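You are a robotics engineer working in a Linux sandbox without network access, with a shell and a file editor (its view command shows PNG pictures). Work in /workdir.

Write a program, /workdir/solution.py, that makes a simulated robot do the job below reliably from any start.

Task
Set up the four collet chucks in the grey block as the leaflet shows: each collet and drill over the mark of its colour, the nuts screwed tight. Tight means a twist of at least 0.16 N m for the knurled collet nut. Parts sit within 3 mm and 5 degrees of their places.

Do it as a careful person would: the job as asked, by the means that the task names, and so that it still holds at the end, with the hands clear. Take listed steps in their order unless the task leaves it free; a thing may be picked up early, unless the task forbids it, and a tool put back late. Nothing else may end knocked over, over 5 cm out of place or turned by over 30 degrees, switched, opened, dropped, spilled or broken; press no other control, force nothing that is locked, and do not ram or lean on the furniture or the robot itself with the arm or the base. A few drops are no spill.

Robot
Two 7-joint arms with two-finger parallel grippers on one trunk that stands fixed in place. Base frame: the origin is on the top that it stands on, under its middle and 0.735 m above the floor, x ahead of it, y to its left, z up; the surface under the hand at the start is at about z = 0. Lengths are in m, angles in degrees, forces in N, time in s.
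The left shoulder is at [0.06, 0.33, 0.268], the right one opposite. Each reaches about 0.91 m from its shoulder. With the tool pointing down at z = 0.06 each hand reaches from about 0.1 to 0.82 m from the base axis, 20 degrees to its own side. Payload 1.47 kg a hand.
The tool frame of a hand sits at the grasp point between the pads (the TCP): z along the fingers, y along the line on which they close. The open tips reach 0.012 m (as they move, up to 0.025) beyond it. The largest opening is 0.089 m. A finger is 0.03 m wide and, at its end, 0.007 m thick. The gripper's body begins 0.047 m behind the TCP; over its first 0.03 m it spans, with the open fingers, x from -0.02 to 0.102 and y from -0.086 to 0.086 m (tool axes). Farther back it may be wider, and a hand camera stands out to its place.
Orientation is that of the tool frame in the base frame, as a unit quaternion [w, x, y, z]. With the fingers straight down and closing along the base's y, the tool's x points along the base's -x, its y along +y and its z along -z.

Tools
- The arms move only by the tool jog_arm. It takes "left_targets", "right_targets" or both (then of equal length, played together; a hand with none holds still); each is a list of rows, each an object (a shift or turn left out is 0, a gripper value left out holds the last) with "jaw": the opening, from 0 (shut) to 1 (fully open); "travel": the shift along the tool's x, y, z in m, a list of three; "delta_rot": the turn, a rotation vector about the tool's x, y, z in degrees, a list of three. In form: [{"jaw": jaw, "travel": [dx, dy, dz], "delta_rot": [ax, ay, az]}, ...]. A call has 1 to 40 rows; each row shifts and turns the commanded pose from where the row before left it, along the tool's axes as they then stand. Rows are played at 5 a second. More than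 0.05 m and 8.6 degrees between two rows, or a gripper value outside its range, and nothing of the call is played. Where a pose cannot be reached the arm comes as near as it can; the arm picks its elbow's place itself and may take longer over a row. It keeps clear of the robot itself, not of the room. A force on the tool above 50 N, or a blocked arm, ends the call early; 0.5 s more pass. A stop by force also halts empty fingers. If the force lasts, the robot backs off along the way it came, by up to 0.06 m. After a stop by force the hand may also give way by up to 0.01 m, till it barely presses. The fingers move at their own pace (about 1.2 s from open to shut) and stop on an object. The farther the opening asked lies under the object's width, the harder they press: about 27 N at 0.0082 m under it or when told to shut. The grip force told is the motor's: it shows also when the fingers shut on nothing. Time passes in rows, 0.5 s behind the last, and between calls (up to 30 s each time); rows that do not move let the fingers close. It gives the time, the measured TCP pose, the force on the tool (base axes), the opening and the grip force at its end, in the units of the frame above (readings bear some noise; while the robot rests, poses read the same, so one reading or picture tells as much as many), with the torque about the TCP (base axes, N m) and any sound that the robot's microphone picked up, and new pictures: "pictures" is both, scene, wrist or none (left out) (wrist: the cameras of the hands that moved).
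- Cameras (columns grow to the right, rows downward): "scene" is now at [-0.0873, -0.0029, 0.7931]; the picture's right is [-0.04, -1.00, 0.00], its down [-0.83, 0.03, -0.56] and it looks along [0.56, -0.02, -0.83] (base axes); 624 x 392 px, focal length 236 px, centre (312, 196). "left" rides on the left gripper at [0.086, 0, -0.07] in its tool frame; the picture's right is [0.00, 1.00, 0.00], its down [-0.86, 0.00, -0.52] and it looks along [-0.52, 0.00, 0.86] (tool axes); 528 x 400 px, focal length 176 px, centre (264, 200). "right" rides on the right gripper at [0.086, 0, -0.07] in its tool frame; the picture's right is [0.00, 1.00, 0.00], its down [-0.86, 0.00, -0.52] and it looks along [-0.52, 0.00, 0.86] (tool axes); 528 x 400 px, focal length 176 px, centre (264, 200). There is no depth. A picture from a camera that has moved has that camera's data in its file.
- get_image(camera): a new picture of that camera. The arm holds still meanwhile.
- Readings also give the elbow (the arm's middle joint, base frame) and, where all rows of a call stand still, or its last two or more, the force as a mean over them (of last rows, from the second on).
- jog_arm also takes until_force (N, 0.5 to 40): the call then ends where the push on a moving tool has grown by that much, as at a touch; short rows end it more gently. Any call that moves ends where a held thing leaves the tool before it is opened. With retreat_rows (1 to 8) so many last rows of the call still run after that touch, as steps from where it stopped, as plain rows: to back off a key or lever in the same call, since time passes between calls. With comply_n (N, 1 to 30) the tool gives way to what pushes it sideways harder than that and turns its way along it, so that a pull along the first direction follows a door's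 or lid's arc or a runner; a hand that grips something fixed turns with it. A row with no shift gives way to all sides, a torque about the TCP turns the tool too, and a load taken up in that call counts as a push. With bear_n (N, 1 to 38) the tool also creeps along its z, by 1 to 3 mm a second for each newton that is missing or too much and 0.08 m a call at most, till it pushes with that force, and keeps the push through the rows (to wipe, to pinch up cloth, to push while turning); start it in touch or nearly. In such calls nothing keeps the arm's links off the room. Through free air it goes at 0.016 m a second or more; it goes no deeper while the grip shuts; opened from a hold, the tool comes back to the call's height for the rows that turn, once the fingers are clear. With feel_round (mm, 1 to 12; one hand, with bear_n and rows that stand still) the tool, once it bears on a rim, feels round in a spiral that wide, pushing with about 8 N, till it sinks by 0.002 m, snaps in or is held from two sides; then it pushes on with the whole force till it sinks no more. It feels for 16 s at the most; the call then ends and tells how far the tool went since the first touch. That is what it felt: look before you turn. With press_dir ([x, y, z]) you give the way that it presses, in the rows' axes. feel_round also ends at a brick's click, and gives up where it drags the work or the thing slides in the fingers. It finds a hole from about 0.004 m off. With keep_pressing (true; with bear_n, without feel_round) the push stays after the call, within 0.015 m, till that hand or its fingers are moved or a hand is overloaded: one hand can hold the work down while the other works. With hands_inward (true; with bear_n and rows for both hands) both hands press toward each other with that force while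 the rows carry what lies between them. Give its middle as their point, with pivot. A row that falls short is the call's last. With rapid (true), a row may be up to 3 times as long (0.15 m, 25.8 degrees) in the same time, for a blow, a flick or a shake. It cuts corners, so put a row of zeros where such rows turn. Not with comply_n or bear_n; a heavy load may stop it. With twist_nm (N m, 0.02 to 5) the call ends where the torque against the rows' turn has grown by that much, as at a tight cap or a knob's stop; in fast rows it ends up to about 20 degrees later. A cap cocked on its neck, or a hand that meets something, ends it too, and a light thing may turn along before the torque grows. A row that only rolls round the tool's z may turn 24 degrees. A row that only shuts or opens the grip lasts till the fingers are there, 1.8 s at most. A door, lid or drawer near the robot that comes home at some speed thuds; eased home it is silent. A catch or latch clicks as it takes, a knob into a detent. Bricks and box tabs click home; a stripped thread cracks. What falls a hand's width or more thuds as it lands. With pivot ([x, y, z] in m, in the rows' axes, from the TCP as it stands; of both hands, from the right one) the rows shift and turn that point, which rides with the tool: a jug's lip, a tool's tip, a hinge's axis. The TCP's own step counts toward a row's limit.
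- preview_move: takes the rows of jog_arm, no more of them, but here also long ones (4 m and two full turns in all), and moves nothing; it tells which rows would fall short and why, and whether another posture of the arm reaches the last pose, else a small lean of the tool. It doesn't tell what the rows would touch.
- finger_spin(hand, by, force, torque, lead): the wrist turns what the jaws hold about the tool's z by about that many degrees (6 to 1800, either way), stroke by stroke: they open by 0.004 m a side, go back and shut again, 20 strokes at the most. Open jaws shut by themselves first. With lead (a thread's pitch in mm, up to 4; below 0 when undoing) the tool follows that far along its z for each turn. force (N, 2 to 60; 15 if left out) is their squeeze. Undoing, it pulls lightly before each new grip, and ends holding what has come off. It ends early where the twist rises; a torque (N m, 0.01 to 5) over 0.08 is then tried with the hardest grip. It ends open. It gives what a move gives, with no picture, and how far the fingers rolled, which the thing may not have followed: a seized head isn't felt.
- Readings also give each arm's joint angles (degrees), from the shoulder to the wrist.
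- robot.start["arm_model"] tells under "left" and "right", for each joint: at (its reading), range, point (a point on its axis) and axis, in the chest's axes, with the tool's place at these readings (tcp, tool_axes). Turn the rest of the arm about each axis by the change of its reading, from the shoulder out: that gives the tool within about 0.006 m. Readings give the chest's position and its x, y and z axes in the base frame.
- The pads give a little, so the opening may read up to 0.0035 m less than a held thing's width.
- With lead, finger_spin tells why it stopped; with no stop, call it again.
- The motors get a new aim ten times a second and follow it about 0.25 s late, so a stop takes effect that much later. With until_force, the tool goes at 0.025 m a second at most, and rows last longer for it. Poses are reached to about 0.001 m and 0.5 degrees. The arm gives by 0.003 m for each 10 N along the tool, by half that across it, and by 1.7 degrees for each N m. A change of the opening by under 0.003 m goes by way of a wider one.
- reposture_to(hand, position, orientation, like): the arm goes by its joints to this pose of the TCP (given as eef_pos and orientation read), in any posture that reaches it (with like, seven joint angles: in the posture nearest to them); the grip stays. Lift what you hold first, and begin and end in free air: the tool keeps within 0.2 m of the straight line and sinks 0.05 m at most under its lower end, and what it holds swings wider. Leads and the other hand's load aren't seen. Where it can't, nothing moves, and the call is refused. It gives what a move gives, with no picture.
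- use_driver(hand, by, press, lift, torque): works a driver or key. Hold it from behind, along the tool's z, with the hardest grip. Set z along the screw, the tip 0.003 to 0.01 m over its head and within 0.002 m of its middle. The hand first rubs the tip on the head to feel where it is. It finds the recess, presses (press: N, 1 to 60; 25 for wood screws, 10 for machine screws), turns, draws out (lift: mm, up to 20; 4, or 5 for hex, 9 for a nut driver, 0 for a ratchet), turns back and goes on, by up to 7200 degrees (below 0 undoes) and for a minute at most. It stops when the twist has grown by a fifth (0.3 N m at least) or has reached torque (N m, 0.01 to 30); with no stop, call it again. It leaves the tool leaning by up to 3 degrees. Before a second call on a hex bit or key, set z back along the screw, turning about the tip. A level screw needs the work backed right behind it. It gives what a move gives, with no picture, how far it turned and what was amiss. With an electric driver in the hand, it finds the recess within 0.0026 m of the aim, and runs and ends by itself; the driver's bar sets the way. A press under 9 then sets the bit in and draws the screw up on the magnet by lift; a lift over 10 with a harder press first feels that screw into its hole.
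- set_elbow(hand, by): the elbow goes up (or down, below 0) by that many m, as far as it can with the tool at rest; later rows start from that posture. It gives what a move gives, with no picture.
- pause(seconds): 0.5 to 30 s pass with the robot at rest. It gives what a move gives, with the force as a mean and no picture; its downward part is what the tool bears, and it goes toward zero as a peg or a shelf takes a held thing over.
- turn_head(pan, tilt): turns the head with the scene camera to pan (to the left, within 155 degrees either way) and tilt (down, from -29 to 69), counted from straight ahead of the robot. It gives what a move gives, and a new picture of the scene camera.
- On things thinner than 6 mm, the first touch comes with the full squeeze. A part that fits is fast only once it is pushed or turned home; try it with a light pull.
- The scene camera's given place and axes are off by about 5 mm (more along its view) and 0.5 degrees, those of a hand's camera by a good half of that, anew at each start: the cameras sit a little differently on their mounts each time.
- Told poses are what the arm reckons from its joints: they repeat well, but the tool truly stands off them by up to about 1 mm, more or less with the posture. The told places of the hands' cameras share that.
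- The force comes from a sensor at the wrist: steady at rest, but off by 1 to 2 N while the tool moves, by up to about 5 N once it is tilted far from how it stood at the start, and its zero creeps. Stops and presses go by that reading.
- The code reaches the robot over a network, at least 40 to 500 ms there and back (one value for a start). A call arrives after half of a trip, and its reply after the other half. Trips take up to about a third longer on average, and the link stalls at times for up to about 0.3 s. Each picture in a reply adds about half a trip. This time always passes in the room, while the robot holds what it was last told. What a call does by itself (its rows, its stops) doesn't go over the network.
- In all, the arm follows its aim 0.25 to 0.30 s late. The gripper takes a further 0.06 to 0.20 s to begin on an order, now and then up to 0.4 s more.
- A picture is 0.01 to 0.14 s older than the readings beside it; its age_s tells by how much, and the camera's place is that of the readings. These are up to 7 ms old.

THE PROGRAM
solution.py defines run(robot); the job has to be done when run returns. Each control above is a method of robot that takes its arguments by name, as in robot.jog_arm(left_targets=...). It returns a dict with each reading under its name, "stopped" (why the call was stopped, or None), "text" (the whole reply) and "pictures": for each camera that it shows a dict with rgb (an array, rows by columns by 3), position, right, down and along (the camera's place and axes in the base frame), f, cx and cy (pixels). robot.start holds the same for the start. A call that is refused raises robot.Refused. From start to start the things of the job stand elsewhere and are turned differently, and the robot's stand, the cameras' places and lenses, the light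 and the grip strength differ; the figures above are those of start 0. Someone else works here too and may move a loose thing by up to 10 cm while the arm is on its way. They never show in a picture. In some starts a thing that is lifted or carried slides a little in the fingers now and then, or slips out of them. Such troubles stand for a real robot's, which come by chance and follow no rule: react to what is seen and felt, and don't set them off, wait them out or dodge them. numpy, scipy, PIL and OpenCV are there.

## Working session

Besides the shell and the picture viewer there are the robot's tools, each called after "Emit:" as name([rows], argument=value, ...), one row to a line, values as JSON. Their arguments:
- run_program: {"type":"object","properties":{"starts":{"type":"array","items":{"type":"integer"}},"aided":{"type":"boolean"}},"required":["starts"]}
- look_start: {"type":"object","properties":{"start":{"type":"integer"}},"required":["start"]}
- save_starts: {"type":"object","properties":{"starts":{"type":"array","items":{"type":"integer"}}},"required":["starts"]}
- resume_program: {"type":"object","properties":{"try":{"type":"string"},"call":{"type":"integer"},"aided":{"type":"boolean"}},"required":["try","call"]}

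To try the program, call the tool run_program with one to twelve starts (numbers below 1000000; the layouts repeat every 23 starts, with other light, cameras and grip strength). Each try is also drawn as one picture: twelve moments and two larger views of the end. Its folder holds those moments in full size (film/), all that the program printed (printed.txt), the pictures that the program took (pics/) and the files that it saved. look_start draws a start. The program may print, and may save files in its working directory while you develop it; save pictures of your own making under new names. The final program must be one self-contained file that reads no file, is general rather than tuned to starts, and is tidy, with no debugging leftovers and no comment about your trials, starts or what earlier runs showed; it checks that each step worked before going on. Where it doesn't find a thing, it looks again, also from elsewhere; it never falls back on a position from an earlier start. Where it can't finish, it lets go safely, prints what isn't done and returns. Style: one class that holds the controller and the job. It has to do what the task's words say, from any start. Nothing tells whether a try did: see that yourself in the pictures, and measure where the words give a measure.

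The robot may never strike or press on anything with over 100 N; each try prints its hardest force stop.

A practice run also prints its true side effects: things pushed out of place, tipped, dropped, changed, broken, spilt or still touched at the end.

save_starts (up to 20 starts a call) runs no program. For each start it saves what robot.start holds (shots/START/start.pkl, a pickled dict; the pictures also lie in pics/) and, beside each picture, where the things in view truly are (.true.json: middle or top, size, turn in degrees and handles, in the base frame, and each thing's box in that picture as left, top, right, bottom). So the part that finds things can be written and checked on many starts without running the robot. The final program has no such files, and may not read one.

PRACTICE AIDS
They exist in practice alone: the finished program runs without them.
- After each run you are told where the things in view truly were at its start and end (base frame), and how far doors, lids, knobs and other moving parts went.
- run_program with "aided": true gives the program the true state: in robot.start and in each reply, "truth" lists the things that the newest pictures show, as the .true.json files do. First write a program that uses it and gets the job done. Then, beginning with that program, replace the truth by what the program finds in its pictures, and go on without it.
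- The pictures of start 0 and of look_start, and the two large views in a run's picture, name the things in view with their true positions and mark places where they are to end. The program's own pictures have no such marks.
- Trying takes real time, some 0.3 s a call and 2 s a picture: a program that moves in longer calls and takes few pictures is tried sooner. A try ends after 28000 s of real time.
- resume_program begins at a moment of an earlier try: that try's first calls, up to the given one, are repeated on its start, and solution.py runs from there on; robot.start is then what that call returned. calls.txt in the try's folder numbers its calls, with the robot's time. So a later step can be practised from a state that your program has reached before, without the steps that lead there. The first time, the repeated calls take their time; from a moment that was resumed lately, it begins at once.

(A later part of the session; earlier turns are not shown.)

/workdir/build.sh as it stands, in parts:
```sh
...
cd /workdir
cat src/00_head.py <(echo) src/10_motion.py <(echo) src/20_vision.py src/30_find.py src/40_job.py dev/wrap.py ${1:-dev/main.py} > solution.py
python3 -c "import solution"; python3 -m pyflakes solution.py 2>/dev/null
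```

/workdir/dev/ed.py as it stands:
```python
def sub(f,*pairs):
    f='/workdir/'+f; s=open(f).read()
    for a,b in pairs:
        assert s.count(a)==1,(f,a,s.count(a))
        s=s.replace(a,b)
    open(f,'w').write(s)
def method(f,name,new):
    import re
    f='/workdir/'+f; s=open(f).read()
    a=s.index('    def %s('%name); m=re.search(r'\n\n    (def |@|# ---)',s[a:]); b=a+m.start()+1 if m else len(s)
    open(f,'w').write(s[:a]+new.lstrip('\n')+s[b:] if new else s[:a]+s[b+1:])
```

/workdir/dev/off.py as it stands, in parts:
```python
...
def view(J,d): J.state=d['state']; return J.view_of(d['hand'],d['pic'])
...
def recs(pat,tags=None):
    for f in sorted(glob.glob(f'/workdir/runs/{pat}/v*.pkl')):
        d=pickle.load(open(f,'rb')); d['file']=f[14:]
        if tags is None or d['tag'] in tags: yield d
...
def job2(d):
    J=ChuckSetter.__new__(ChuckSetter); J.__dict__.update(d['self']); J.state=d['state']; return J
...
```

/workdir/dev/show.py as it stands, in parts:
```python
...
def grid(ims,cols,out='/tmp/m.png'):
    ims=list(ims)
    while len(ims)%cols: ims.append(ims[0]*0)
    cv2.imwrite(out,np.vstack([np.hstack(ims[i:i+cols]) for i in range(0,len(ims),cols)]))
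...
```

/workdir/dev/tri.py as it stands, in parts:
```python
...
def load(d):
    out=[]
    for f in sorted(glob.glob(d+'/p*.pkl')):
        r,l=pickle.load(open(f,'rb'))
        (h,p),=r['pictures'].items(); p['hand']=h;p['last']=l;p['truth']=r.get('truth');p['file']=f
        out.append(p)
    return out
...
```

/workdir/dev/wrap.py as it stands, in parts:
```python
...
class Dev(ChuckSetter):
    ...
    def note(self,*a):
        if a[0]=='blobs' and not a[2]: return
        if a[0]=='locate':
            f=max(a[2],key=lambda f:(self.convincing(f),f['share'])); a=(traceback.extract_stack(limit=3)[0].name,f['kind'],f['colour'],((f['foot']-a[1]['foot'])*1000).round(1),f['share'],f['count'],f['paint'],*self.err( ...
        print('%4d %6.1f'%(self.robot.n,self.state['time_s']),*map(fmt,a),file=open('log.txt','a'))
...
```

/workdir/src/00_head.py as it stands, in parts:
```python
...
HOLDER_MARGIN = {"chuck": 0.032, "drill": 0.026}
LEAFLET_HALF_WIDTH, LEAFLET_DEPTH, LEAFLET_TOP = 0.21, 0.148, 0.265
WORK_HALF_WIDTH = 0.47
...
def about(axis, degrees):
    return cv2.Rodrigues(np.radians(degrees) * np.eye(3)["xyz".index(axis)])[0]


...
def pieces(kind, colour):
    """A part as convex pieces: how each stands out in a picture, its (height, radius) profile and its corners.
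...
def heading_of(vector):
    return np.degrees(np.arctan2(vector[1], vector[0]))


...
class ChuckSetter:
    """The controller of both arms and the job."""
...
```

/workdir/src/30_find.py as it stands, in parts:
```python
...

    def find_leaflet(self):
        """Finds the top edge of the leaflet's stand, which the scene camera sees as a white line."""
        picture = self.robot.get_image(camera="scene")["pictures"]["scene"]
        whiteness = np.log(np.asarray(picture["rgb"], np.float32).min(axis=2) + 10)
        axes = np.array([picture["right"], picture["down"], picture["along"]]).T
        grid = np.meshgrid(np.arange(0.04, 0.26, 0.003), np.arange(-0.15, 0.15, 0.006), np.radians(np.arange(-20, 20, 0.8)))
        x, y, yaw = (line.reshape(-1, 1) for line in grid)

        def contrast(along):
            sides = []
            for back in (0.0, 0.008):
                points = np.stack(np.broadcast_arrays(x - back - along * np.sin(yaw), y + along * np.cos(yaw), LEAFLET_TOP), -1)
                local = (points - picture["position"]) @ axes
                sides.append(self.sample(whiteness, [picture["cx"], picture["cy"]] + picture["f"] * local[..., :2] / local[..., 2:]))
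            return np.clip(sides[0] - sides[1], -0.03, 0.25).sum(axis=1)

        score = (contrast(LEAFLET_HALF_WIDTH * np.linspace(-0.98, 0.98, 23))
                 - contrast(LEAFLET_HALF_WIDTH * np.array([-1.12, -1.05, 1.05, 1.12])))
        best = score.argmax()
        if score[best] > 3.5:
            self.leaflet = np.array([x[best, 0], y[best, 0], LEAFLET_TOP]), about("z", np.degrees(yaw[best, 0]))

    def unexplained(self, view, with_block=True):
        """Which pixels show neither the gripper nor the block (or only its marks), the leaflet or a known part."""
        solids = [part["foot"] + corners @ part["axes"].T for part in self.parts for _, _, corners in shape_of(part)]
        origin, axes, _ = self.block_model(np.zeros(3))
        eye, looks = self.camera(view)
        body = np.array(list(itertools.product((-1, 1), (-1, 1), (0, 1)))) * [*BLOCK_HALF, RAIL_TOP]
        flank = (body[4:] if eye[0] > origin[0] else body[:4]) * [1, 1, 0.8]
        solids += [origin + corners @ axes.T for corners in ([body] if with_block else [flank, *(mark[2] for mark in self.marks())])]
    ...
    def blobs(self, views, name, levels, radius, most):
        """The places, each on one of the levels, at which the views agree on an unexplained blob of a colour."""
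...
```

View /workdir/runs/023_start15/film.png

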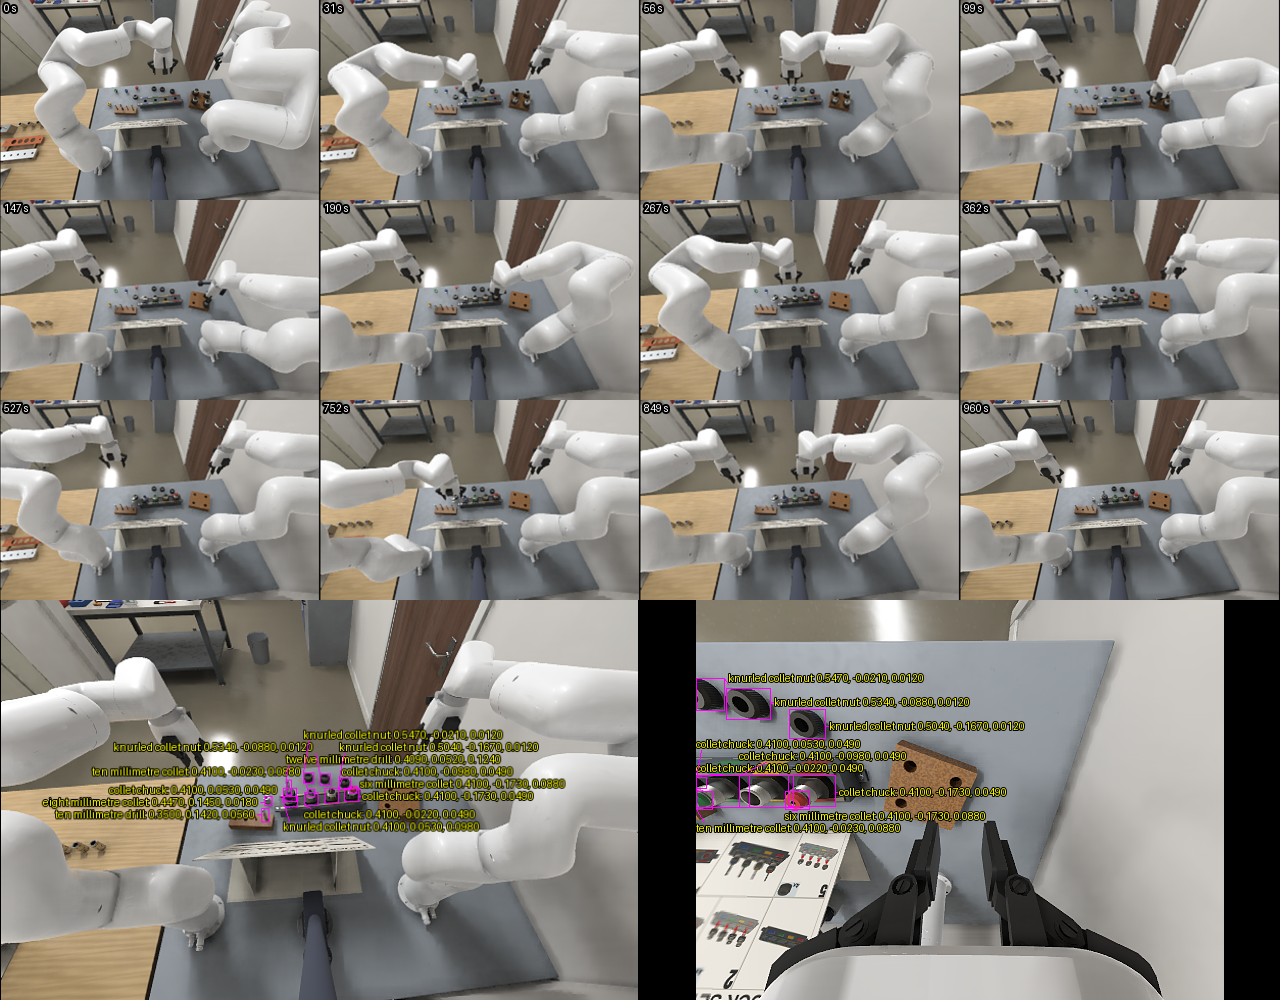

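```bash
cd /workdir && cat > /tmp/c.py <<'E'
exec(open('dev/off.py').read())
R=[d for d in recs('023_start15',['look_down']) if d['call']<=67]
J=job2(R[-1]); V=[view(J,d) for d in R]
print(len(V),[ (d['hand'],np.round(d['pic']['position'],2).tolist()) for d in R])
for col in ('red','green'):
    name,prof,_=pieces('drill',col)[0]
    print(J.blobs(V,name,[0.048],0.004,6))
ims=[]
for v in V[:7]:
    im=np.clip(v['rgb'][...,::-1]*(0.5+0.5*J.unexplained(v))[...,None],0,255).astype(np.uint8); ims.append(im)
cv2.imwrite('/tmp/o.png',grid(ims,3))
E
python3 /tmp/c.py; diff <(sed -n '/def unexplained/,/def slopes/p' src_v3/30_find.py) <(sed -n '/def unexplained/,/def slopes/p' src/30_find.py) | head -80; cat dev/show.py
```

```text
12 [('left', [0.6, -0.04, 0.26]), ('left', [0.6, 0.08, 0.26]), ('left', [0.6, 0.2, 0.26]), ('left', [0.6, 0.31, 0.26]), ('left', [0.47, 0.31, 0.26]), ('left', [0.47, 0.2, 0.26]), ('left', [0.47, 0.08, 0.26]), ('right', [0.6, -0.16, 0.26]), ('right', [0.6, -0.28, 0.26]), ('right', [0.6, -0.39, 0.26]), ('right', [0.47, -0.39, 0.26]), ('right', [0.47, -0.28, 0.26])]
[array([0.57, 0.12, 0.05]), array([0.56, 0.12, 0.05]), array([0.57, 0.11, 0.05]), array([0.56, 0.11, 0.05]), array([0.57, 0.13, 0.05]), array([0.56, 0.14, 0.05])]
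[array([0.56, 0.29, 0.05]), array([0.55, 0.28, 0.05]), array([0.55, 0.3 , 0.05]), array([0.55, 0.26, 0.05])]
43,44c43,44
<     def blobs(self, views, maps, z, radius, most):
<         """The places on a level at which the views' maps agree on a blob of a radius."""
---
>     def blobs(self, views, name, levels, radius, most):
>         """The places, each on one of the levels, at which the views agree on an unexplained blob of a colour."""
47,54c47,59
<         weights = [self.plan_view(view, free, xs, ys, z) * self.nearness(view, xs[:, None], ys)
<                    for view, (_, free) in zip(views, maps)]
<         total = sum(weight * self.plan_view(view, image, xs, ys, z) for weight, view, (image, _) in zip(weights, views, maps))
<         plan = (total / (sum(weights) + 0.1)).astype(np.float32)
<         sigma = 0.6 * radius / cell
<         response = cv2.GaussianBlur(plan, (0, 0), sigma) - cv2.GaussianBlur(plan, (0, 0), 2.2 * sigma)
<         peaks = np.argwhere((response == ndimage.maximum_filter(response, int(2 * radius / cell) + 1)) & (response > 0.05))
<         return [np.array([xs[i], ys[j], z]) for i, j in sorted(peaks, key=lambda peak: -response[tuple(peak)])[:most]]
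---
>         images = [self.darkness(view) if name == "dark" else self.painted(view, name.split()[-1]) for view in views]
>         sigma, responses = 0.6 * radius / cell, []
>         for z in levels:
>             weights = [self.plan_view(view, self.unexplained(view, z < RAIL_TOP + 0.002), xs, ys, z)
>                        * self.nearness(view, xs[:, None], ys) for view in views]
>             total = sum(weight * self.plan_view(view, image, xs, ys, z) for weight, view, image in zip(weights, views, images))
>             plan = (total / (sum(weights) + 0.1)).astype(np.float32)
>             responses.append(cv2.GaussianBlur(plan, (0, 0), sigma) - cv2.GaussianBlur(plan, (0, 0), 2.2 * sigma))
>         response, level = np.max(responses, axis=0), np.argmax(responses, axis=0)
>         peaks = np.argwhere((response == ndimage.maximum_filter(response, int(2 * radius / cell) + 1)) & (response > 0.03))
>         peaks = sorted(peaks, key=lambda peak: -response[tuple(peak)])[:most]
>         self.note("blobs", name, [round(float(response[i, j]), 2) for i, j in peaks])
>         return [np.array([xs[i], ys[j], levels[level[i, j]]]) for i, j in peaks]
import pickle,glob,numpy as np,cv2,sys
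def recs(run,tag):
    for f in sorted(glob.glob(f'runs/{run}/v*.pkl')):
        d=pickle.load(open(f,'rb'))
        if d['tag']==tag: d['file']=f; yield d
def grid(ims,cols,out='/tmp/m.png'):
    ims=list(ims)
    while len(ims)%cols: ims.append(ims[0]*0)
    cv2.imwrite(out,np.vstack([np.hstack(ims[i:i+cols]) for i in range(0,len(ims),cols)]))
if __name__=='__main__':
    ims=[]
    for k in('chuck','collet','drill','nut'):
        for t in('hover','gripped','carried'):
            d=list(recs('014_start15',t+' '+k))[1]
            ims.append(cv2.resize(np.asarray(d['pic']['rgb'])[150:320,164:364,::-1],None,fx=2,fy=2,interpolation=cv2.INTER_CUBIC))
    grid(ims,3)Traceback (most recent call last):
  File "/tmp/c.py", line 11, in <module>
    cv2.imwrite('/tmp/o.png',grid(ims,3))
    ~~~~~~~~~~~^^^^^^^^^^^^^^^^^^^^^^^^^^
cv2.error: OpenCV(4.12.0) /io/opencv/modules/imgcodecs/src/loadsave.cpp:1146: error: (-215:Assertion failed) !_img.empty() in function 'imwrite'
```

```bash
cd /workdir && sed -n '/^ 164/,/^ 192/p' runs/023_start15/log.txt | cut -c1-200 | head -50; cat > /tmp/c.py <<'E'
exec(open('dev/off.py').read())
R=[d for d in recs('023_start15',['look_down']) if 164<d['call']<=192]
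J=job2(R[3]); V=[view(J,d) for d in R]
print(len(V),[ (d['hand'],np.round(d['pic']['position'],2).tolist()) for d in R])
ims=[]
for v in V[:9]:
    im=np.clip(v['rgb'][...,::-1]*(0.5+0.5*J.unexplained(v))[...,None],0,255).astype(np.uint8); ims.append(im)
grid(ims,3)
E
python3 /tmp/c.py
```

```text
 164  238.8    > jog_arm heard: thud
 164  238.8    > jog_arm stopped in row 13 (left hand): the held thing left the tool; the commanded pose is now the measured one
 164  241.9 TROUBLE <run_path>.Trouble: stopped in row 13 (left hand): the held thing left the tool; the commanded pose is now the measured one ['set_all', 'bring', 'bring', 'set_in', 'insert', 'trave
 166  244.6 == recovered v041
 176  254.2 sight nut None [0.3, 0.4, 0.1] 0.88 91.5 1.0 err [-0.6, 0.8, -0.7] tilt 0 yaw -3.0
 176  254.2 sight nut None [0.2, 0.1, -0.0] 0.74 73.33 1.0 err [-1.0, 0.2, -0.6] tilt 0 yaw -9.0
 176  254.2 sight drill yellow [-0.1, 0.3, -0.0] 0.71 32.33 0.71 err [-0.5, -0.4, -0.0] tilt 0 yaw 82.0
 176  254.2 sight drill blue [-0.2, 0.2, -0.0] 0.65 35.33 0.41 err [-0.6, -0.2, -0.0] tilt 0 yaw 82.0
 176  254.2 sight collet green [0.0, 0.0, -0.1] 0.9 70.5 0.75 err [-1.0, 0.3, -0.5] tilt 0 yaw 94.0
 176  254.2 sight collet blue [0.0, 0.2, 0.0] 0.95 63.0 0.72 err [-0.5, 0.4, -0.4] tilt 0 yaw 103.0
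 176  254.2 spot drill red []
 176  254.2 blobs band of green [0.07]
 176  254.2 spot drill green [(0.0, 0)]
 176  254.2 spot collet yellow []
 176  254.2 blobs band of red [0.03]
 176  254.2 spot drill red []
 176  254.2 blobs band of green [0.08, 0.08, 0.07, 0.07]
 176  254.2 spot drill green []
 176  254.2 spot collet yellow []
 176  254.2 stock 10.9 {('drill', 'red'): 1, ('drill', 'green'): 1, ('collet', 'yellow'): 1} []
 184  270.8 sight nut None [-0.3, 0.1, -0.1] 0.83 71.0 1.0 err [-0.9, 1.0, -0.8] tilt 0 yaw -3.0
 184  270.8 sight nut None [0.0, -0.0, -0.0] 0.74 73.33 1.0 err [-1.0, 0.2, -0.6] tilt 0 yaw -9.0
 184  270.8 sight nut None [0.1, 0.4, -0.1] 0.85 73.67 1.0 err [-0.6, 0.5, -0.7] tilt 0 yaw 25.0
 184  270.8 sight drill yellow [0.0, -0.0, -0.0] 0.7 32.0 0.73 err [-0.5, -0.4, -0.0] tilt 0 yaw 82.0
 184  270.8 sight drill blue [-0.0, -0.0, -0.0] 0.66 35.67 0.41 err [-0.6, -0.1, -0.0] tilt 0 yaw 82.0
 184  270.8 sight collet green [-0.1, 0.0, -0.0] 0.92 63.67 0.75 err [-1.1, 0.3, -0.6] tilt 0 yaw 94.0
 184  270.8 sight collet blue [-0.0, -0.1, 0.1] 0.93 57.33 0.75 err [-0.5, 0.3, -0.3] tilt 0 yaw 103.0
 184  270.8 spot drill red []
 184  270.8 blobs band of green [0.07]
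 184  270.8 spot drill green [(0.0, 0)]
 184  270.8 spot collet yellow []
 184  270.8 blobs band of red [0.1, 0.05, 0.05]
 184  270.8 spot drill red [(0.69, 77), (0.68, 75), (0.64, 76), (0.6, 71), (0.5, 59), (0.5, 59)]
 184  270.8 blobs band of green [0.08, 0.08, 0.07, 0.07]
 184  270.8 spot drill green []
 184  270.8 spot collet yellow []
 184  270.8 stock 21.28 {('drill', 'green'): 1, ('collet', 'yellow'): 1} [('drill', 'red', [442.0, -187.0, 64.0], [-0.01, 1.0, -0.02])]
 192  300.1 sight nut None [-0.0, -0.0, -0.1] 0.82 70.0 1.0 err [-0.9, 0.9, -0.8] tilt 0 yaw -3.0
12 [('left', [0.55, 0.11, 0.26]), ('left', [0.44, 0.11, 0.26]), ('left', [0.55, 0.22, 0.26]), ('left', [0.44, 0.22, 0.26]), ('left', [0.55, 0.01, 0.26]), ('left', [0.44, 0.01, 0.26]), ('left', [0.66, 0.11, 0.26]), ('left', [0.66, 0.22, 0.26]), ('left', [0.66, 0.01, 0.26]), ('left', [0.55, 0.32, 0.26]), ('left', [0.44, 0.32, 0.26]), ('left', [0.66, 0.32, 0.26])]
```

View /tmp/m.png

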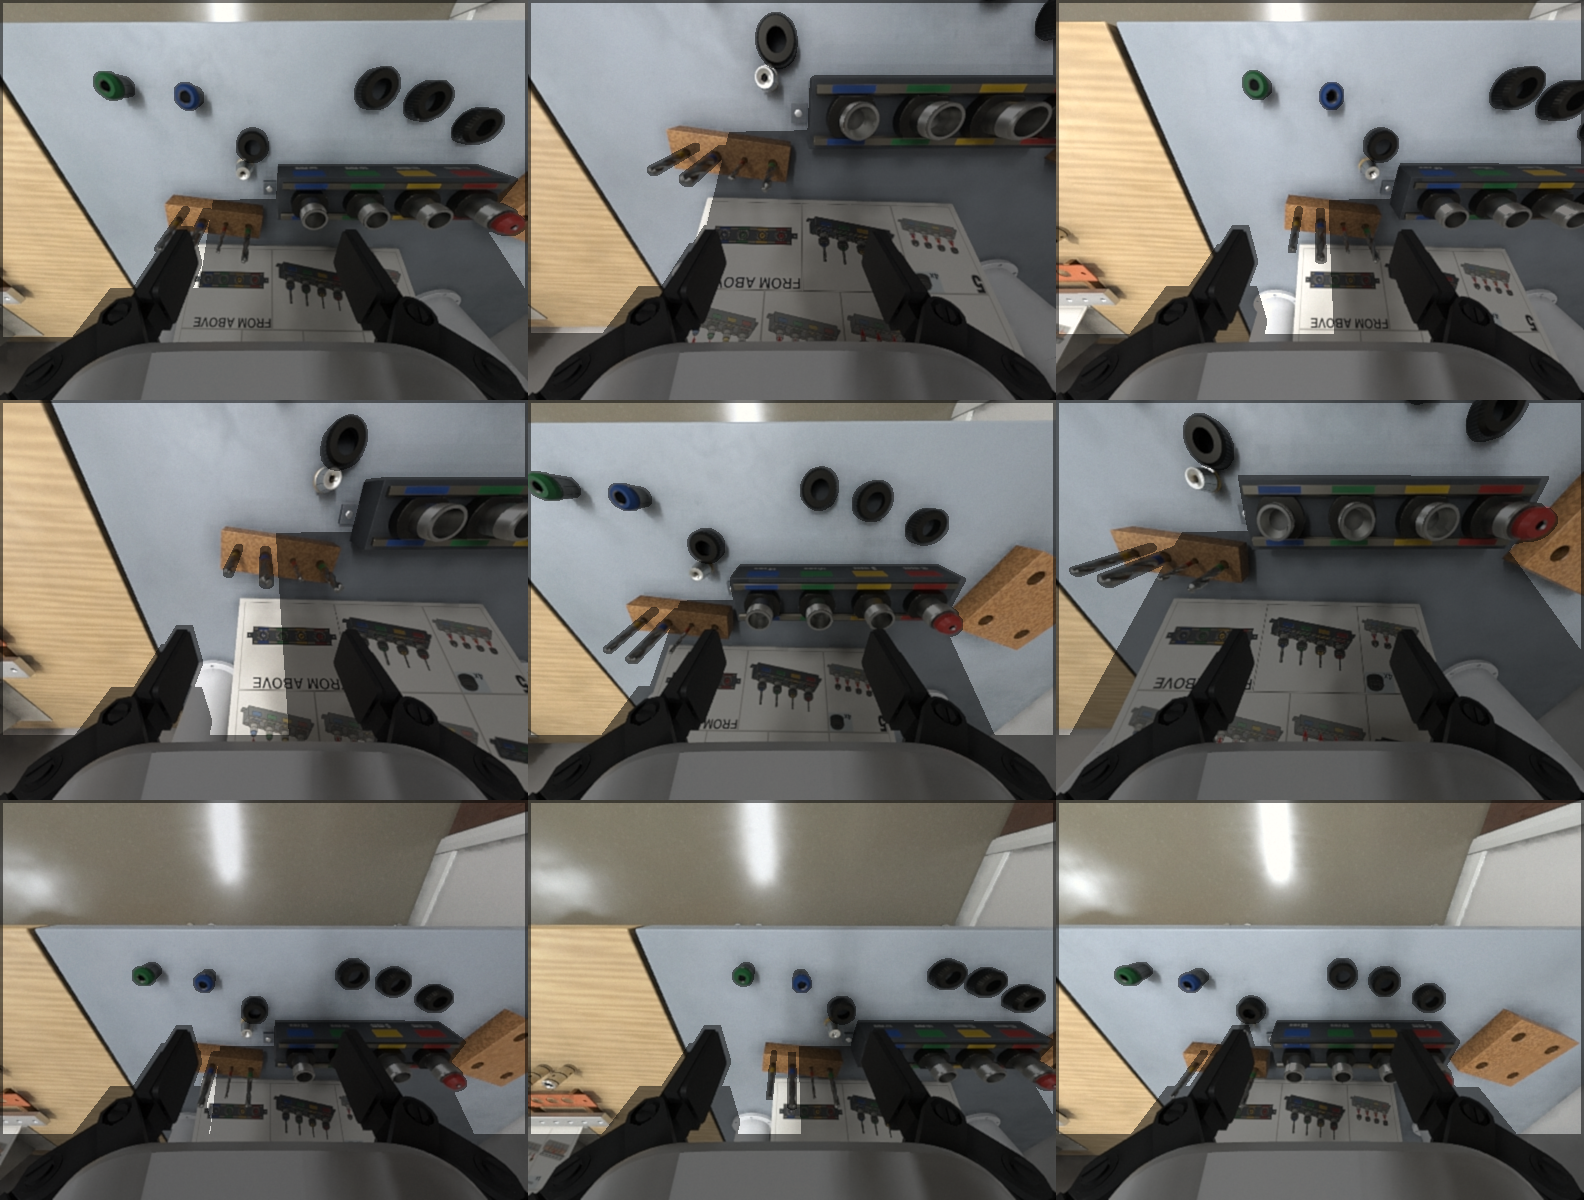

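```bash
cd /workdir && cat > /tmp/c.py <<'E'
exec(open('dev/off.py').read())
for r in sorted(glob.glob('runs/02[023]*')):
    d=pickle.load(open(r+'/v020.pkl','rb')); L=d['self']['leaflet']; b=d['self']['block']
    print(r,b[:2]*1000,None if L is None else (L[0]*1000,round(heading_of(L[1][:,0]),1)))
E
python3 /tmp/c.py; ls runs/023_start15/pics | head
```

```text
runs/020_start116 [410.05  39.7 ] (array([181., -48., 265.]), np.float64(0.8))
runs/020_start117 [409.96  39.74] (array([127., -18., 265.]), np.float64(0.8))
runs/020_start118 [409.89  40.79] (array([190.,  96., 265.]), np.float64(-9.6))
runs/020_start119 [409.4   39.11] (array([172.,   6., 265.]), np.float64(-2.4))
runs/020_start120 [410.27  39.86] (array([160., -36., 265.]), np.float64(4.0))
runs/020_start121 [409.79  39.77] (array([166.,  42., 265.]), np.float64(7.2))
runs/020_start124 [409.9 -59.6] (array([151.,  54., 265.]), np.float64(4.8))
runs/020_start125 [409.87  39.55] (array([142., -36., 265.]), np.float64(-1.6))
runs/020_start126 [410.28  40.78] (array([133.,  12., 265.]), np.float64(-4.8))
runs/020_start127 [410.05  40.08] (array([139., -24., 265.]), np.float64(-3.2))
runs/020_start128 [409.55  39.78] (array([136., -54., 265.]), np.float64(1.6))
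runs/020_start136 [409.14 -59.97] (array([130.,  24., 265.]), np.float64(0.8))
runs/022_start15 [408.79 -60.7 ] (array([127.,  60., 265.]), np.float64(-1.6))
runs/022_start16 [409.52  40.08] (array([145., -42., 265.]), np.float64(9.6))
runs/022_start17 [410.06  40.52] (array([124., -48., 265.]), np.float64(2.4))
runs/022_start18 [410.54  39.87] (array([127., -30., 265.]), np.float64(2.4))
runs/022_start19 [409.79  39.74] (array([160.,  12., 265.]), np.float64(-7.2))
runs/022_start20 [410.75  39.91] (array([154., -60., 265.]), np.float64(-1.6))
runs/022_start22 [409.74  39.78] (array([196., -18., 265.]), np.float64(-0.8))
runs/022_start9 [410.12 -59.99] (array([148.,  42., 265.]), np.float64(4.8))
runs/023_start15 [409.01 -60.65] (array([244., -12., 265.]), np.float64(0.8))
runs/023_start16 [409.67  39.76] (array([145., -42., 265.]), np.float64(9.6))
runs/023_start17 [410.16  40.63] (array([121., -18., 265.]), np.float64(3.2))
runs/023_start18 [410.62  39.83] (array([124., -24., 265.]), np.float64(2.4))
runs/023_start19 [409.65  39.73] (array([160.,  12., 265.]), np.float64(-7.2))
runs/023_start20 [410.79  39.82] (array([154., -60., 265.]), np.float64(-1.6))
runs/023_start22 [409.93  39.72] (array([196., -18., 265.]), np.float64(-0.8))
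runs/023_start9 [410.18 -59.92] (array([151.,  24., 265.]), np.float64(4.8))
000_left.json
000_left.png
000_right.json
000_right.png
000_scene.json
000_scene.png
007_scene.json
007_scene.png
009_left.json
009_left.png
```

```bash
cd /workdir && cat > /tmp/c.py <<'E'
exec(open('dev/off.py').read())
import json
ims=[]
for r in ('023_start15','022_start15','023_start17','023_start18','020_start116','020_start118'):
    f=sorted(glob.glob('runs/%s/pics/*scene.png'%r))[1]; im=cv2.imread(f); j=json.load(open(f[:-3]+'json'))
    if not ims: print(j)
    ims.append(cv2.resize(im[170:340,150:470],None,fx=2.4,fy=2.4,interpolation=cv2.INTER_CUBIC))
grid(ims,2)
E
python3 /tmp/c.py
```

```text
{'position': [-0.0877, -0.0069, 0.7929], 'right': [-0.0954, -0.9954, 0.0], 'down': [-0.8289, 0.0794, -0.5538], 'along': [0.5513, -0.0528, -0.8327], 'f': 237.4, 'cx': 312.0, 'cy': 196.0, 'age_s': 0.038}
```

View /tmp/m.png

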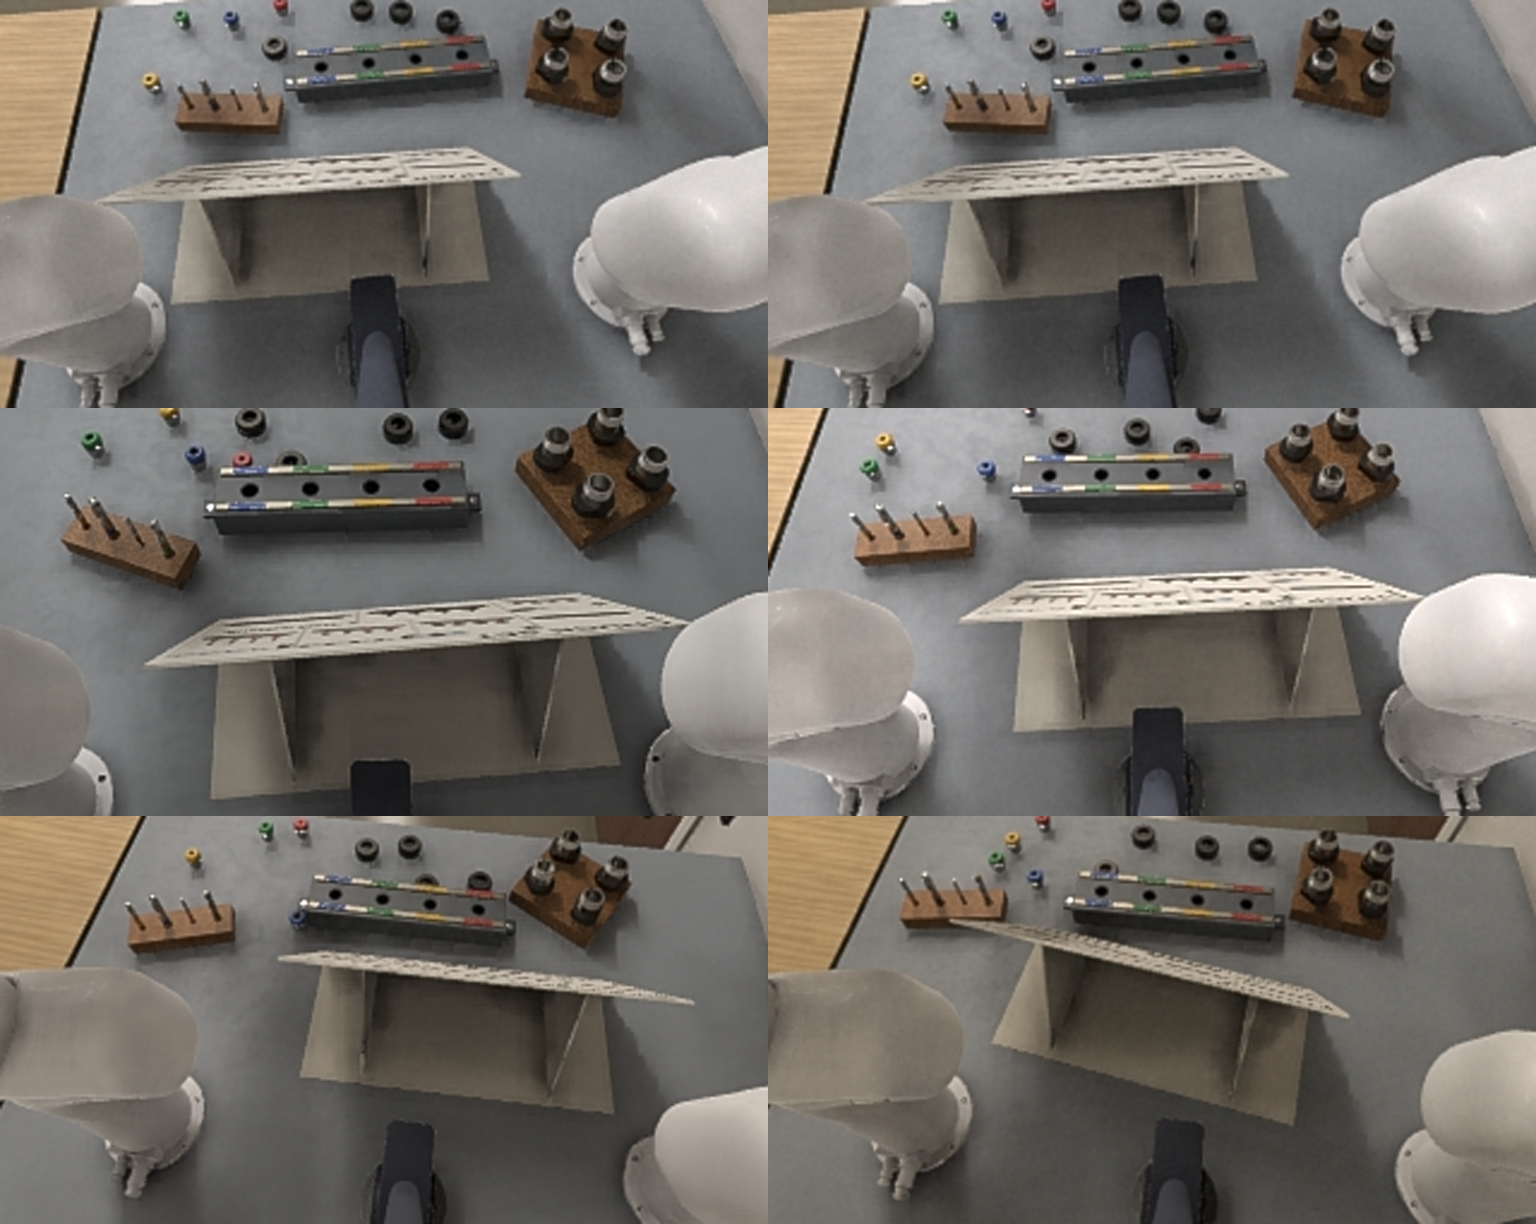

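```bash
cd /workdir && cat > /tmp/c.py <<'E'
import numpy as np,json,glob
np.set_printoptions(precision=3,suppress=True)
def back(r,px,z,o):
    f=sorted(glob.glob('runs/%s/pics/*scene.png'%r))[1]; j=json.load(open(f[:-3]+'json'))
    u=(px[0]-o[0])/2.4+150; v=(px[1]-o[1])/2.4+170
    d=np.array(j['along'])+np.array(j['right'])*(u-j['cx'])/j['f']+np.array(j['down'])*(v-j['cy'])/j['f']
    p=np.array(j['position']); return p+d*(z-p[2])/d[2]
for r,o,pts in (('023_start15',(0,0),[(172,303),(489,280),(197,160),(470,147),(100,202),(520,175)]),
 ('023_start17',(0,408),[(211,799),(620,765),(222,619),(583,593),(145,665),(690,624)]),
 ('023_start18',(768,408),[(1014,732),(1360,714),(1025,581),(1332,568),(961,620),(1423,597)]),
 ('020_start116',(0,816),[(300,1077),(614,1114),(322,951),(595,980),(279,959),(694,1003)])):
    P=[back(r,p,z,o) for p,z in zip(pts,(0,0,0,0,.265,.265))]; print(r,*P); print('  w',np.linalg.norm(P[0]-P[1]),np.linalg.norm(P[2]-P[3]),np.linalg.norm(P[4]-P[5]),'mid',(P[0]+P[1])/2,(P[2]+P[3])/2,(P[4]+P[5])/2)
E
python3 /tmp/c.py
```

```text
023_start15 [0.089 0.26  0.   ] [ 0.078 -0.157  0.   ] [0.29  0.246 0.   ] [ 0.272 -0.165  0.   ] [0.128 0.25  0.265] [ 0.117 -0.156  0.265]
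  w 0.4173909041380953 0.41180278098123085 0.4062512022255835 mid [0.083 0.052 0.   ] [0.281 0.04  0.   ] [0.123 0.047 0.265]
023_start17 [0.064 0.172 0.   ] [ 0.082 -0.249  0.   ] [0.259 0.18  0.   ] [ 0.277 -0.247  0.   ] [0.109 0.173 0.265] [ 0.127 -0.244  0.265]
  w 0.4220335903207815 0.427537301425286 0.4170412477093038 mid [ 0.073 -0.038  0.   ] [ 0.268 -0.034  0.   ] [ 0.118 -0.035  0.265]
023_start18 [0.074 0.169 0.   ] [ 0.09  -0.251  0.   ] [0.27  0.177 0.   ] [ 0.285 -0.25   0.   ] [0.114 0.17  0.265] [ 0.131 -0.244  0.265]
  w 0.4203999202729097 0.42723585102475964 0.4148931932129752 mid [ 0.082 -0.041  0.   ] [ 0.278 -0.036  0.   ] [ 0.123 -0.037  0.265]
020_start116 [0.134 0.159 0.   ] [ 0.139 -0.261  0.   ] [0.329 0.166 0.   ] [ 0.332 -0.253  0.   ] [0.176 0.156 0.265] [ 0.18  -0.26   0.265]
  w 0.4203819830678343 0.4189395842215873 0.41614679183667813 mid [ 0.136 -0.051  0.   ] [ 0.33  -0.043  0.   ] [ 0.178 -0.052  0.265]
```

```bash
cd /workdir && cat > /tmp/e.py <<'E'
exec(open('dev/ed.py').read())
method('src/30_find.py','find_leaflet','''
    def find_leaflet(self):
        """Finds the leaflet's stand in the scene picture, by the leaflet's white top edge and the rim of the base plate."""
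        picture = self.robot.get_image(camera="scene")["pictures"]["scene"]
        shades = np.log(cv2.GaussianBlur(np.asarray(picture["rgb"], np.float32), (0, 0), 0.6) + 10)
        axes = np.array([picture["right"], picture["down"], picture["along"]]).T
        tops = np.stack(np.meshgrid(np.arange(0.04, 0.26, 0.003), np.arange(-0.15, 0.15, 0.004), LEAFLET_TOP), -1).reshape(-1, 1, 3)

        def steps(yaw, points, across):
            sides = []
            for side in (points, points + across):
                local = (tops + side @ about("z", yaw).T - picture["position"]) @ axes
                pixels = [picture["cx"], picture["cy"]] + picture["f"] * local[..., :2] / local[..., 2:]
                sides.append(cv2.remap(shades, np.float32(pixels), None, cv2.INTER_LINEAR))
            return sides[0] - sides[1]

        def score(yaw):
            edge = np.outer(np.linspace(-0.95, 0.95, 20), [0, LEAFLET_HALF_WIDTH, 0])
            flank = np.linspace([0.01 - LEAFLET_HEEL, 0, 0], [0.07, 0, 0], 8) + [0, LEAFLET_HALF_WIDTH - 0.005, -LEAFLET_TOP]
            rims = [steps(yaw, flank * [1, side, 1], [0, 0.01 * side, 0]) for side in (-1, 1)]
            rims.append(steps(yaw, edge[::2] - [LEAFLET_HEEL - 0.006, 0, LEAFLET_TOP], [-0.012, 0, 0]))
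            return (np.clip(steps(yaw, edge, [-0.008, 0, 0]).min(axis=2), -0.03, 0.25).sum(axis=1)
                    + np.minimum(np.linalg.norm(np.hstack(rims), axis=2), 0.25).sum(axis=1))

        yaw = max(np.arange(-20, 20, 0.8), key=lambda yaw: score(yaw).max())
        self.note("leaflet", score(yaw).max())
        if score(yaw).max() > 6:
            self.leaflet = tops[score(yaw).argmax(), 0], about("z", yaw)
''')
sub('src/00_head.py',("LEAFLET_HALF_WIDTH, LEAFLET_DEPTH, LEAFLET_TOP = 0.21, 0.148, 0.265","LEAFLET_HALF_WIDTH, LEAFLET_DEPTH, LEAFLET_HEEL, LEAFLET_TOP = 0.21, 0.148, 0.046, 0.265"))
E
python3 /tmp/e.py; cat > /tmp/c.py <<'E'
exec(open('dev/off.py').read())
import json
class R:
    def get_image(s,camera): return {'pictures':{'scene':s.p}}
out=[]
for r in sorted(glob.glob('runs/02[023]*'))+sorted(glob.glob('shots/*')):
    fs=sorted(glob.glob(r+'/pics/*scene.png')); f=fs[min(1,len(fs)-1)]; j=json.load(open(f[:-3]+'json')); j['rgb']=cv2.imread(f)[...,::-1]
    J=ChuckSetter.__new__(ChuckSetter); J.robot=R(); J.robot.p=j; J.leaflet=None; sc=[]; J.note=lambda *a: sc.append(a[1]); t=time.time(); J.find_leaflet(); L=J.leaflet
    n=int(r.split('start')[-1].split('/')[-1])
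    out.append((n%23,r,round(float(sc[0]),1),None if L is None else ((L[0][:2]*1000).round().tolist(),round(float(heading_of(L[1][:,0])),1)),round(time.time()-t,1)))
for o in sorted(out): print(*o)
E
python3 /tmp/c.py
```

```text
0 shots/0 10.9 ([127.0, 6.0], -2.4) 2.7
0 shots/23 10.8 ([112.0, 22.0], -2.4) 2.3
1 runs/020_start116 11.5 ([181.0, -46.0], 0.8) 2.7
1 shots/1 11.3 ([181.0, -54.0], 0.0) 2.7
2 runs/020_start117 11.4 ([127.0, -34.0], 0.8) 2.7
2 shots/2 11.4 ([136.0, -30.0], 0.0) 2.8
3 runs/020_start118 11.3 ([187.0, 54.0], -9.6) 2.7
3 shots/3 11.5 ([187.0, 58.0], -8.8) 2.3
4 runs/020_start119 11.3 ([175.0, 10.0], -1.6) 2.9
4 shots/4 11.4 ([184.0, 18.0], -1.6) 2.3
5 runs/020_start120 11.4 ([163.0, -46.0], 3.2) 2.9
5 shots/5 11.3 ([166.0, -50.0], 4.0) 2.3
6 runs/020_start121 11.5 ([169.0, 38.0], 6.4) 2.9
6 shots/6 11.5 ([172.0, 54.0], 6.4) 2.7
7 shots/30 11.1 ([139.0, 46.0], 7.2) 2.3
7 shots/53 11.5 ([133.0, 46.0], 6.4) 2.6
7 shots/7 11.3 ([139.0, 42.0], 6.4) 2.5
8 shots/31 11.5 ([160.0, -26.0], -3.2) 2.3
8 shots/54 11.4 ([160.0, -22.0], -3.2) 2.7
8 shots/8 11.3 ([157.0, -30.0], -3.2) 2.7
9 runs/020_start124 10.9 ([151.0, 50.0], 4.0) 2.9
9 runs/022_start9 11.0 ([151.0, 38.0], 4.8) 2.2
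9 runs/023_start9 11.0 ([151.0, 38.0], 4.8) 2.7
9 shots/9 10.8 ([145.0, 38.0], 6.4) 2.3
10 runs/020_start125 11.5 ([142.0, -38.0], -2.4) 2.8
10 shots/10 11.5 ([145.0, -30.0], -3.2) 2.7
11 runs/020_start126 11.1 ([133.0, 30.0], -5.6) 2.6
11 shots/11 11.5 ([142.0, 18.0], -4.8) 2.7
12 runs/020_start127 11.5 ([139.0, -34.0], -3.2) 2.7
12 shots/12 10.9 ([142.0, -50.0], -5.6) 2.3
13 runs/020_start128 11.1 ([136.0, -50.0], 0.0) 2.7
13 shots/13 11.3 ([124.0, -42.0], 0.0) 2.7
14 shots/14 11.2 ([214.0, -14.0], 1.6) 2.8
14 shots/37 11.2 ([205.0, -14.0], 2.4) 2.2
14 shots/60 11.2 ([214.0, -6.0], 2.4) 2.4
15 runs/022_start15 10.6 ([127.0, 54.0], -1.6) 2.7
15 runs/023_start15 10.5 ([127.0, 54.0], -1.6) 2.2
15 shots/15 10.9 ([127.0, 50.0], -1.6) 2.8
15 shots/38 10.9 ([130.0, 54.0], -1.6) 2.3
16 runs/022_start16 11.5 ([145.0, -38.0], 9.6) 2.7
16 runs/023_start16 11.5 ([145.0, -38.0], 9.6) 2.4
16 shots/16 11.5 ([145.0, -38.0], 9.6) 2.8
17 runs/022_start17 11.2 ([121.0, -34.0], 3.2) 2.7
17 runs/023_start17 11.2 ([121.0, -34.0], 3.2) 2.2
17 shots/17 11.0 ([115.0, -30.0], 0.8) 2.8
18 runs/022_start18 11.0 ([127.0, -38.0], 2.4) 2.1
18 runs/023_start18 11.0 ([127.0, -38.0], 2.4) 2.5
18 shots/18 11.1 ([124.0, -38.0], 1.6) 2.8
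19 runs/022_start19 11.4 ([163.0, 18.0], -6.4) 2.2
19 runs/023_start19 11.4 ([163.0, 18.0], -6.4) 2.6
19 shots/19 11.3 ([163.0, 18.0], -7.2) 3.0
20 runs/022_start20 11.1 ([154.0, -42.0], -0.8) 2.2
20 runs/023_start20 11.1 ([154.0, -42.0], -1.6) 2.5
20 shots/20 11.5 ([154.0, -42.0], -1.6) 2.8
21 runs/020_start136 10.9 ([130.0, 38.0], 0.8) 2.7
21 shots/21 11.0 ([139.0, 38.0], 1.6) 2.4
22 runs/022_start22 11.3 ([196.0, 26.0], -0.8) 2.2
22 runs/023_start22 11.3 ([196.0, 26.0], -0.8) 2.7
22 shots/22 11.3 ([196.0, 26.0], -0.8) 2.2
```

```bash
cd /workdir && grep -vE "blobs|spot|sight (nut|drill|collet)" runs/023_start17/log.txt | sed -n '4,62p' | cut -c1-210
```

```text
  64   82.8 == bring chuck blue v023
  69  101.2 sight chuck None [0.3, 0.2, 0.0] 0.93 176.0 1.0 err [1.0, 1.1, -0.2] tilt 0 yaw 137.0
  71  103.9 sight chuck None [-0.0, 0.2, -0.1] 0.9 225.0 1.0 err [1.0, 1.3, -0.3] tilt 0 yaw 137.0
  73  107.1 picked chuck right [448.0, -227.0, 65.0, 210.0, 0.0] slant 0.2 30.7 [14.8, -4.8, 0.1, 140.1, 0.0, 44.6, -15.3]
  74  107.1    > jog_arm stopped in row 15 (right hand): the held thing left the tool; the commanded pose is now the measured one
  74  110.7 TROUBLE <run_path>.Trouble: stopped in row 15 (right hand): the held thing left the tool; the commanded pose is now the measured one ['set_all', 'bring', 'bring', 'set_in', 'insert', 'travel', 'move
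  76  113.5 == recovered v025
  91  131.8 stock 30.98 {} [('chuck', None, [385.0, -64.0, 69.0], [0.41, 0.91, 0.02])]
  91  131.8 == bring chuck blue v029
  96  169.6 sight chuck None [-0.5, 0.2, -0.8] 0.65 112.0 1.0 err [-0.3, 0.3, -1.9] tilt 90 yaw -24.0
  98  172.7 sight chuck None [0.0, -0.1, 0.0] 0.6 143.0 1.0 err [-0.3, 0.2, -2.0] tilt 90 yaw -24.0
 100  175.9 picked chuck left [413.0, -2.0, 70.0, 66.0, 51.0] slant -37.65 31.7 [26.2, 14.9, -5.0, 125.7, 62.0, 63.1, -134.8]
 102  181.0 held chuck 2.79 0.09 0.3 0.29
 105  187.6 held chuck -3.95 -2.59 -0.01 0.2
 105  187.6 lowered chuck blue [0.0, 0.0] 0.0 12.31 [0.3, 0.6, -1.7]
 109  191.7 held chuck -0.87 -5.05 -0.03 0.28
 109  191.7 lowered chuck blue [0.0, 0.0] 2.5 12.13 [-0.3, 0.3, -3.6]
 113  195.7 held chuck -2.46 1.44 1.16 0.33
 113  195.7 lowered chuck blue [0.0, 0.0] -2.5 13.15 [0.3, 0.9, -2.0]
 117  199.9 held chuck -1.78 0.86 -1.94 0.34
 117  199.9 lowered chuck blue [0.0, 0.0] 5 12.43 [-1.0, 0.9, -2.7]
 121  204.3 held chuck -2.38 0.68 1.03 0.28
 121  204.3 lowered chuck blue [0.0, 0.0] -5 13.18 [0.2, 0.4, -3.3]
 125  209.3 held chuck -1.0 -2.59 -0.19 0.26
 125  209.3 lowered chuck blue [0.0, 0.0] 8 11.66 [-0.4, 0.5, -3.5]
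 125  209.3 TROUBLE <run_path>.Trouble: it did not go into its seat ['set_all', 'bring', 'bring', 'set_in', 'insert']
 125  209.3 put down [550.0, 71.0, 68.0, 72.0, -38.0]
 132  224.3 == recovered v038
 150  247.2 sight chuck None [-0.3, -0.5, -0.0] 0.21 37.33 1.0 err [-1.3, 6.7, 12.4] tilt 69 yaw 2.0
 150  247.2 stock 15.76 {} [('chuck', None, [561.0, 102.0, 8.0], [-0.25, -0.89, 0.37])]
 150  247.2 == bring chuck blue v042
 156  272.4 sight chuck None [0.4, -0.4, -0.7] 0.85 147.0 1.0 err [-0.3, -0.3, -0.5] tilt 69 yaw 2.0
 159  276.1 sight chuck None [-0.5, -0.3, -0.8] 0.84 198.0 1.0 err [-0.7, -0.6, -1.2] tilt 69 yaw 2.0
 162  280.4 picked chuck left [544.0, 41.0, 34.0, 254.0, 30.0] slant -38.28 30.7 [45.7, 36.9, -4.6, 89.2, -25.6, 69.7, 128.0]
 164  285.7 held chuck 2.12 -1.67 -0.59 0.35
 167  292.1 held chuck -2.32 2.21 -0.69 0.21
 167  292.1 lowered chuck blue [0.0, 0.0] 0.0 13.62 [1.3, -0.1, -2.8]
 171  295.8 held chuck -3.81 -3.3 -0.03 0.22
 171  295.8 lowered chuck blue [0.0, 0.0] 2.5 13.46 [0.5, -0.4, -2.4]
 175  299.9 held chuck -1.24 2.46 -0.52 0.23
 175  299.9 lowered chuck blue [0.0, 0.0] -2.5 12.75 [1.1, 0.2, -1.8]
 179  304.2 held chuck -1.68 -23.83 0.0 0.32
 179  304.2 lowered chuck blue [0.0, 0.0] 5 12.63 [1.4, -0.4, -2.8]
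 183  308.8 held chuck -0.1 -26.84 -0.12 0.35
 183  308.8 lowered chuck blue [0.0, 0.0] -5 10.22 [0.2, 0.7, -3.5]
 187  313.9 held chuck 3.86 3.81 -1.3 0.39
 187  313.9 lowered chuck blue [0.0, 0.0] 8 8.89 [1.8, 0.2, -2.7]
 187  313.9 TROUBLE <run_path>.Trouble: it did not go into its seat ['set_all', 'bring', 'bring', 'set_in', 'insert']
 187  313.9 put down [550.0, 71.0, 69.0, 72.0, -38.0]
 195  329.9 == recovered v051
 213  356.5 sight chuck None [-2.9, -0.0, 0.0] 0.23 41.0 1.0 err [-4.6, -9.8, 12.4] tilt 69 yaw -174.0
 213  356.5 stock 16.69 {} [('chuck', None, [563.0, 121.0, 8.0], [-0.27, -0.89, 0.37])]
 213  356.5 == bring chuck blue v055
 219  382.4 sight chuck None [-0.3, -0.6, -0.6] 0.92 158.0 1.0 err [-1.2, -0.2, -0.6] tilt 69 yaw -174.0
 222  386.1 sight chuck None [0.1, -0.1, -0.7] 0.84 197.0 1.0 err [-1.1, -0.2, -1.1] tilt 69 yaw -174.0
 224  389.3 picked chuck left [544.0, 60.0, 34.0, 253.0, 30.0] slant -38.12 30.7 [44.0, 34.1, -4.2, 94.0, -27.3, 67.1, 127.1]
 227  395.8 held chuck -1.9 -24.01 0.42 0.31
 230  402.2 held chuck -0.1 0.06 -1.18 0.2
 230  402.2 lowered chuck blue [0.0, 0.0] 0.0 13.13 [3.2, 0.6, -1.9]
```

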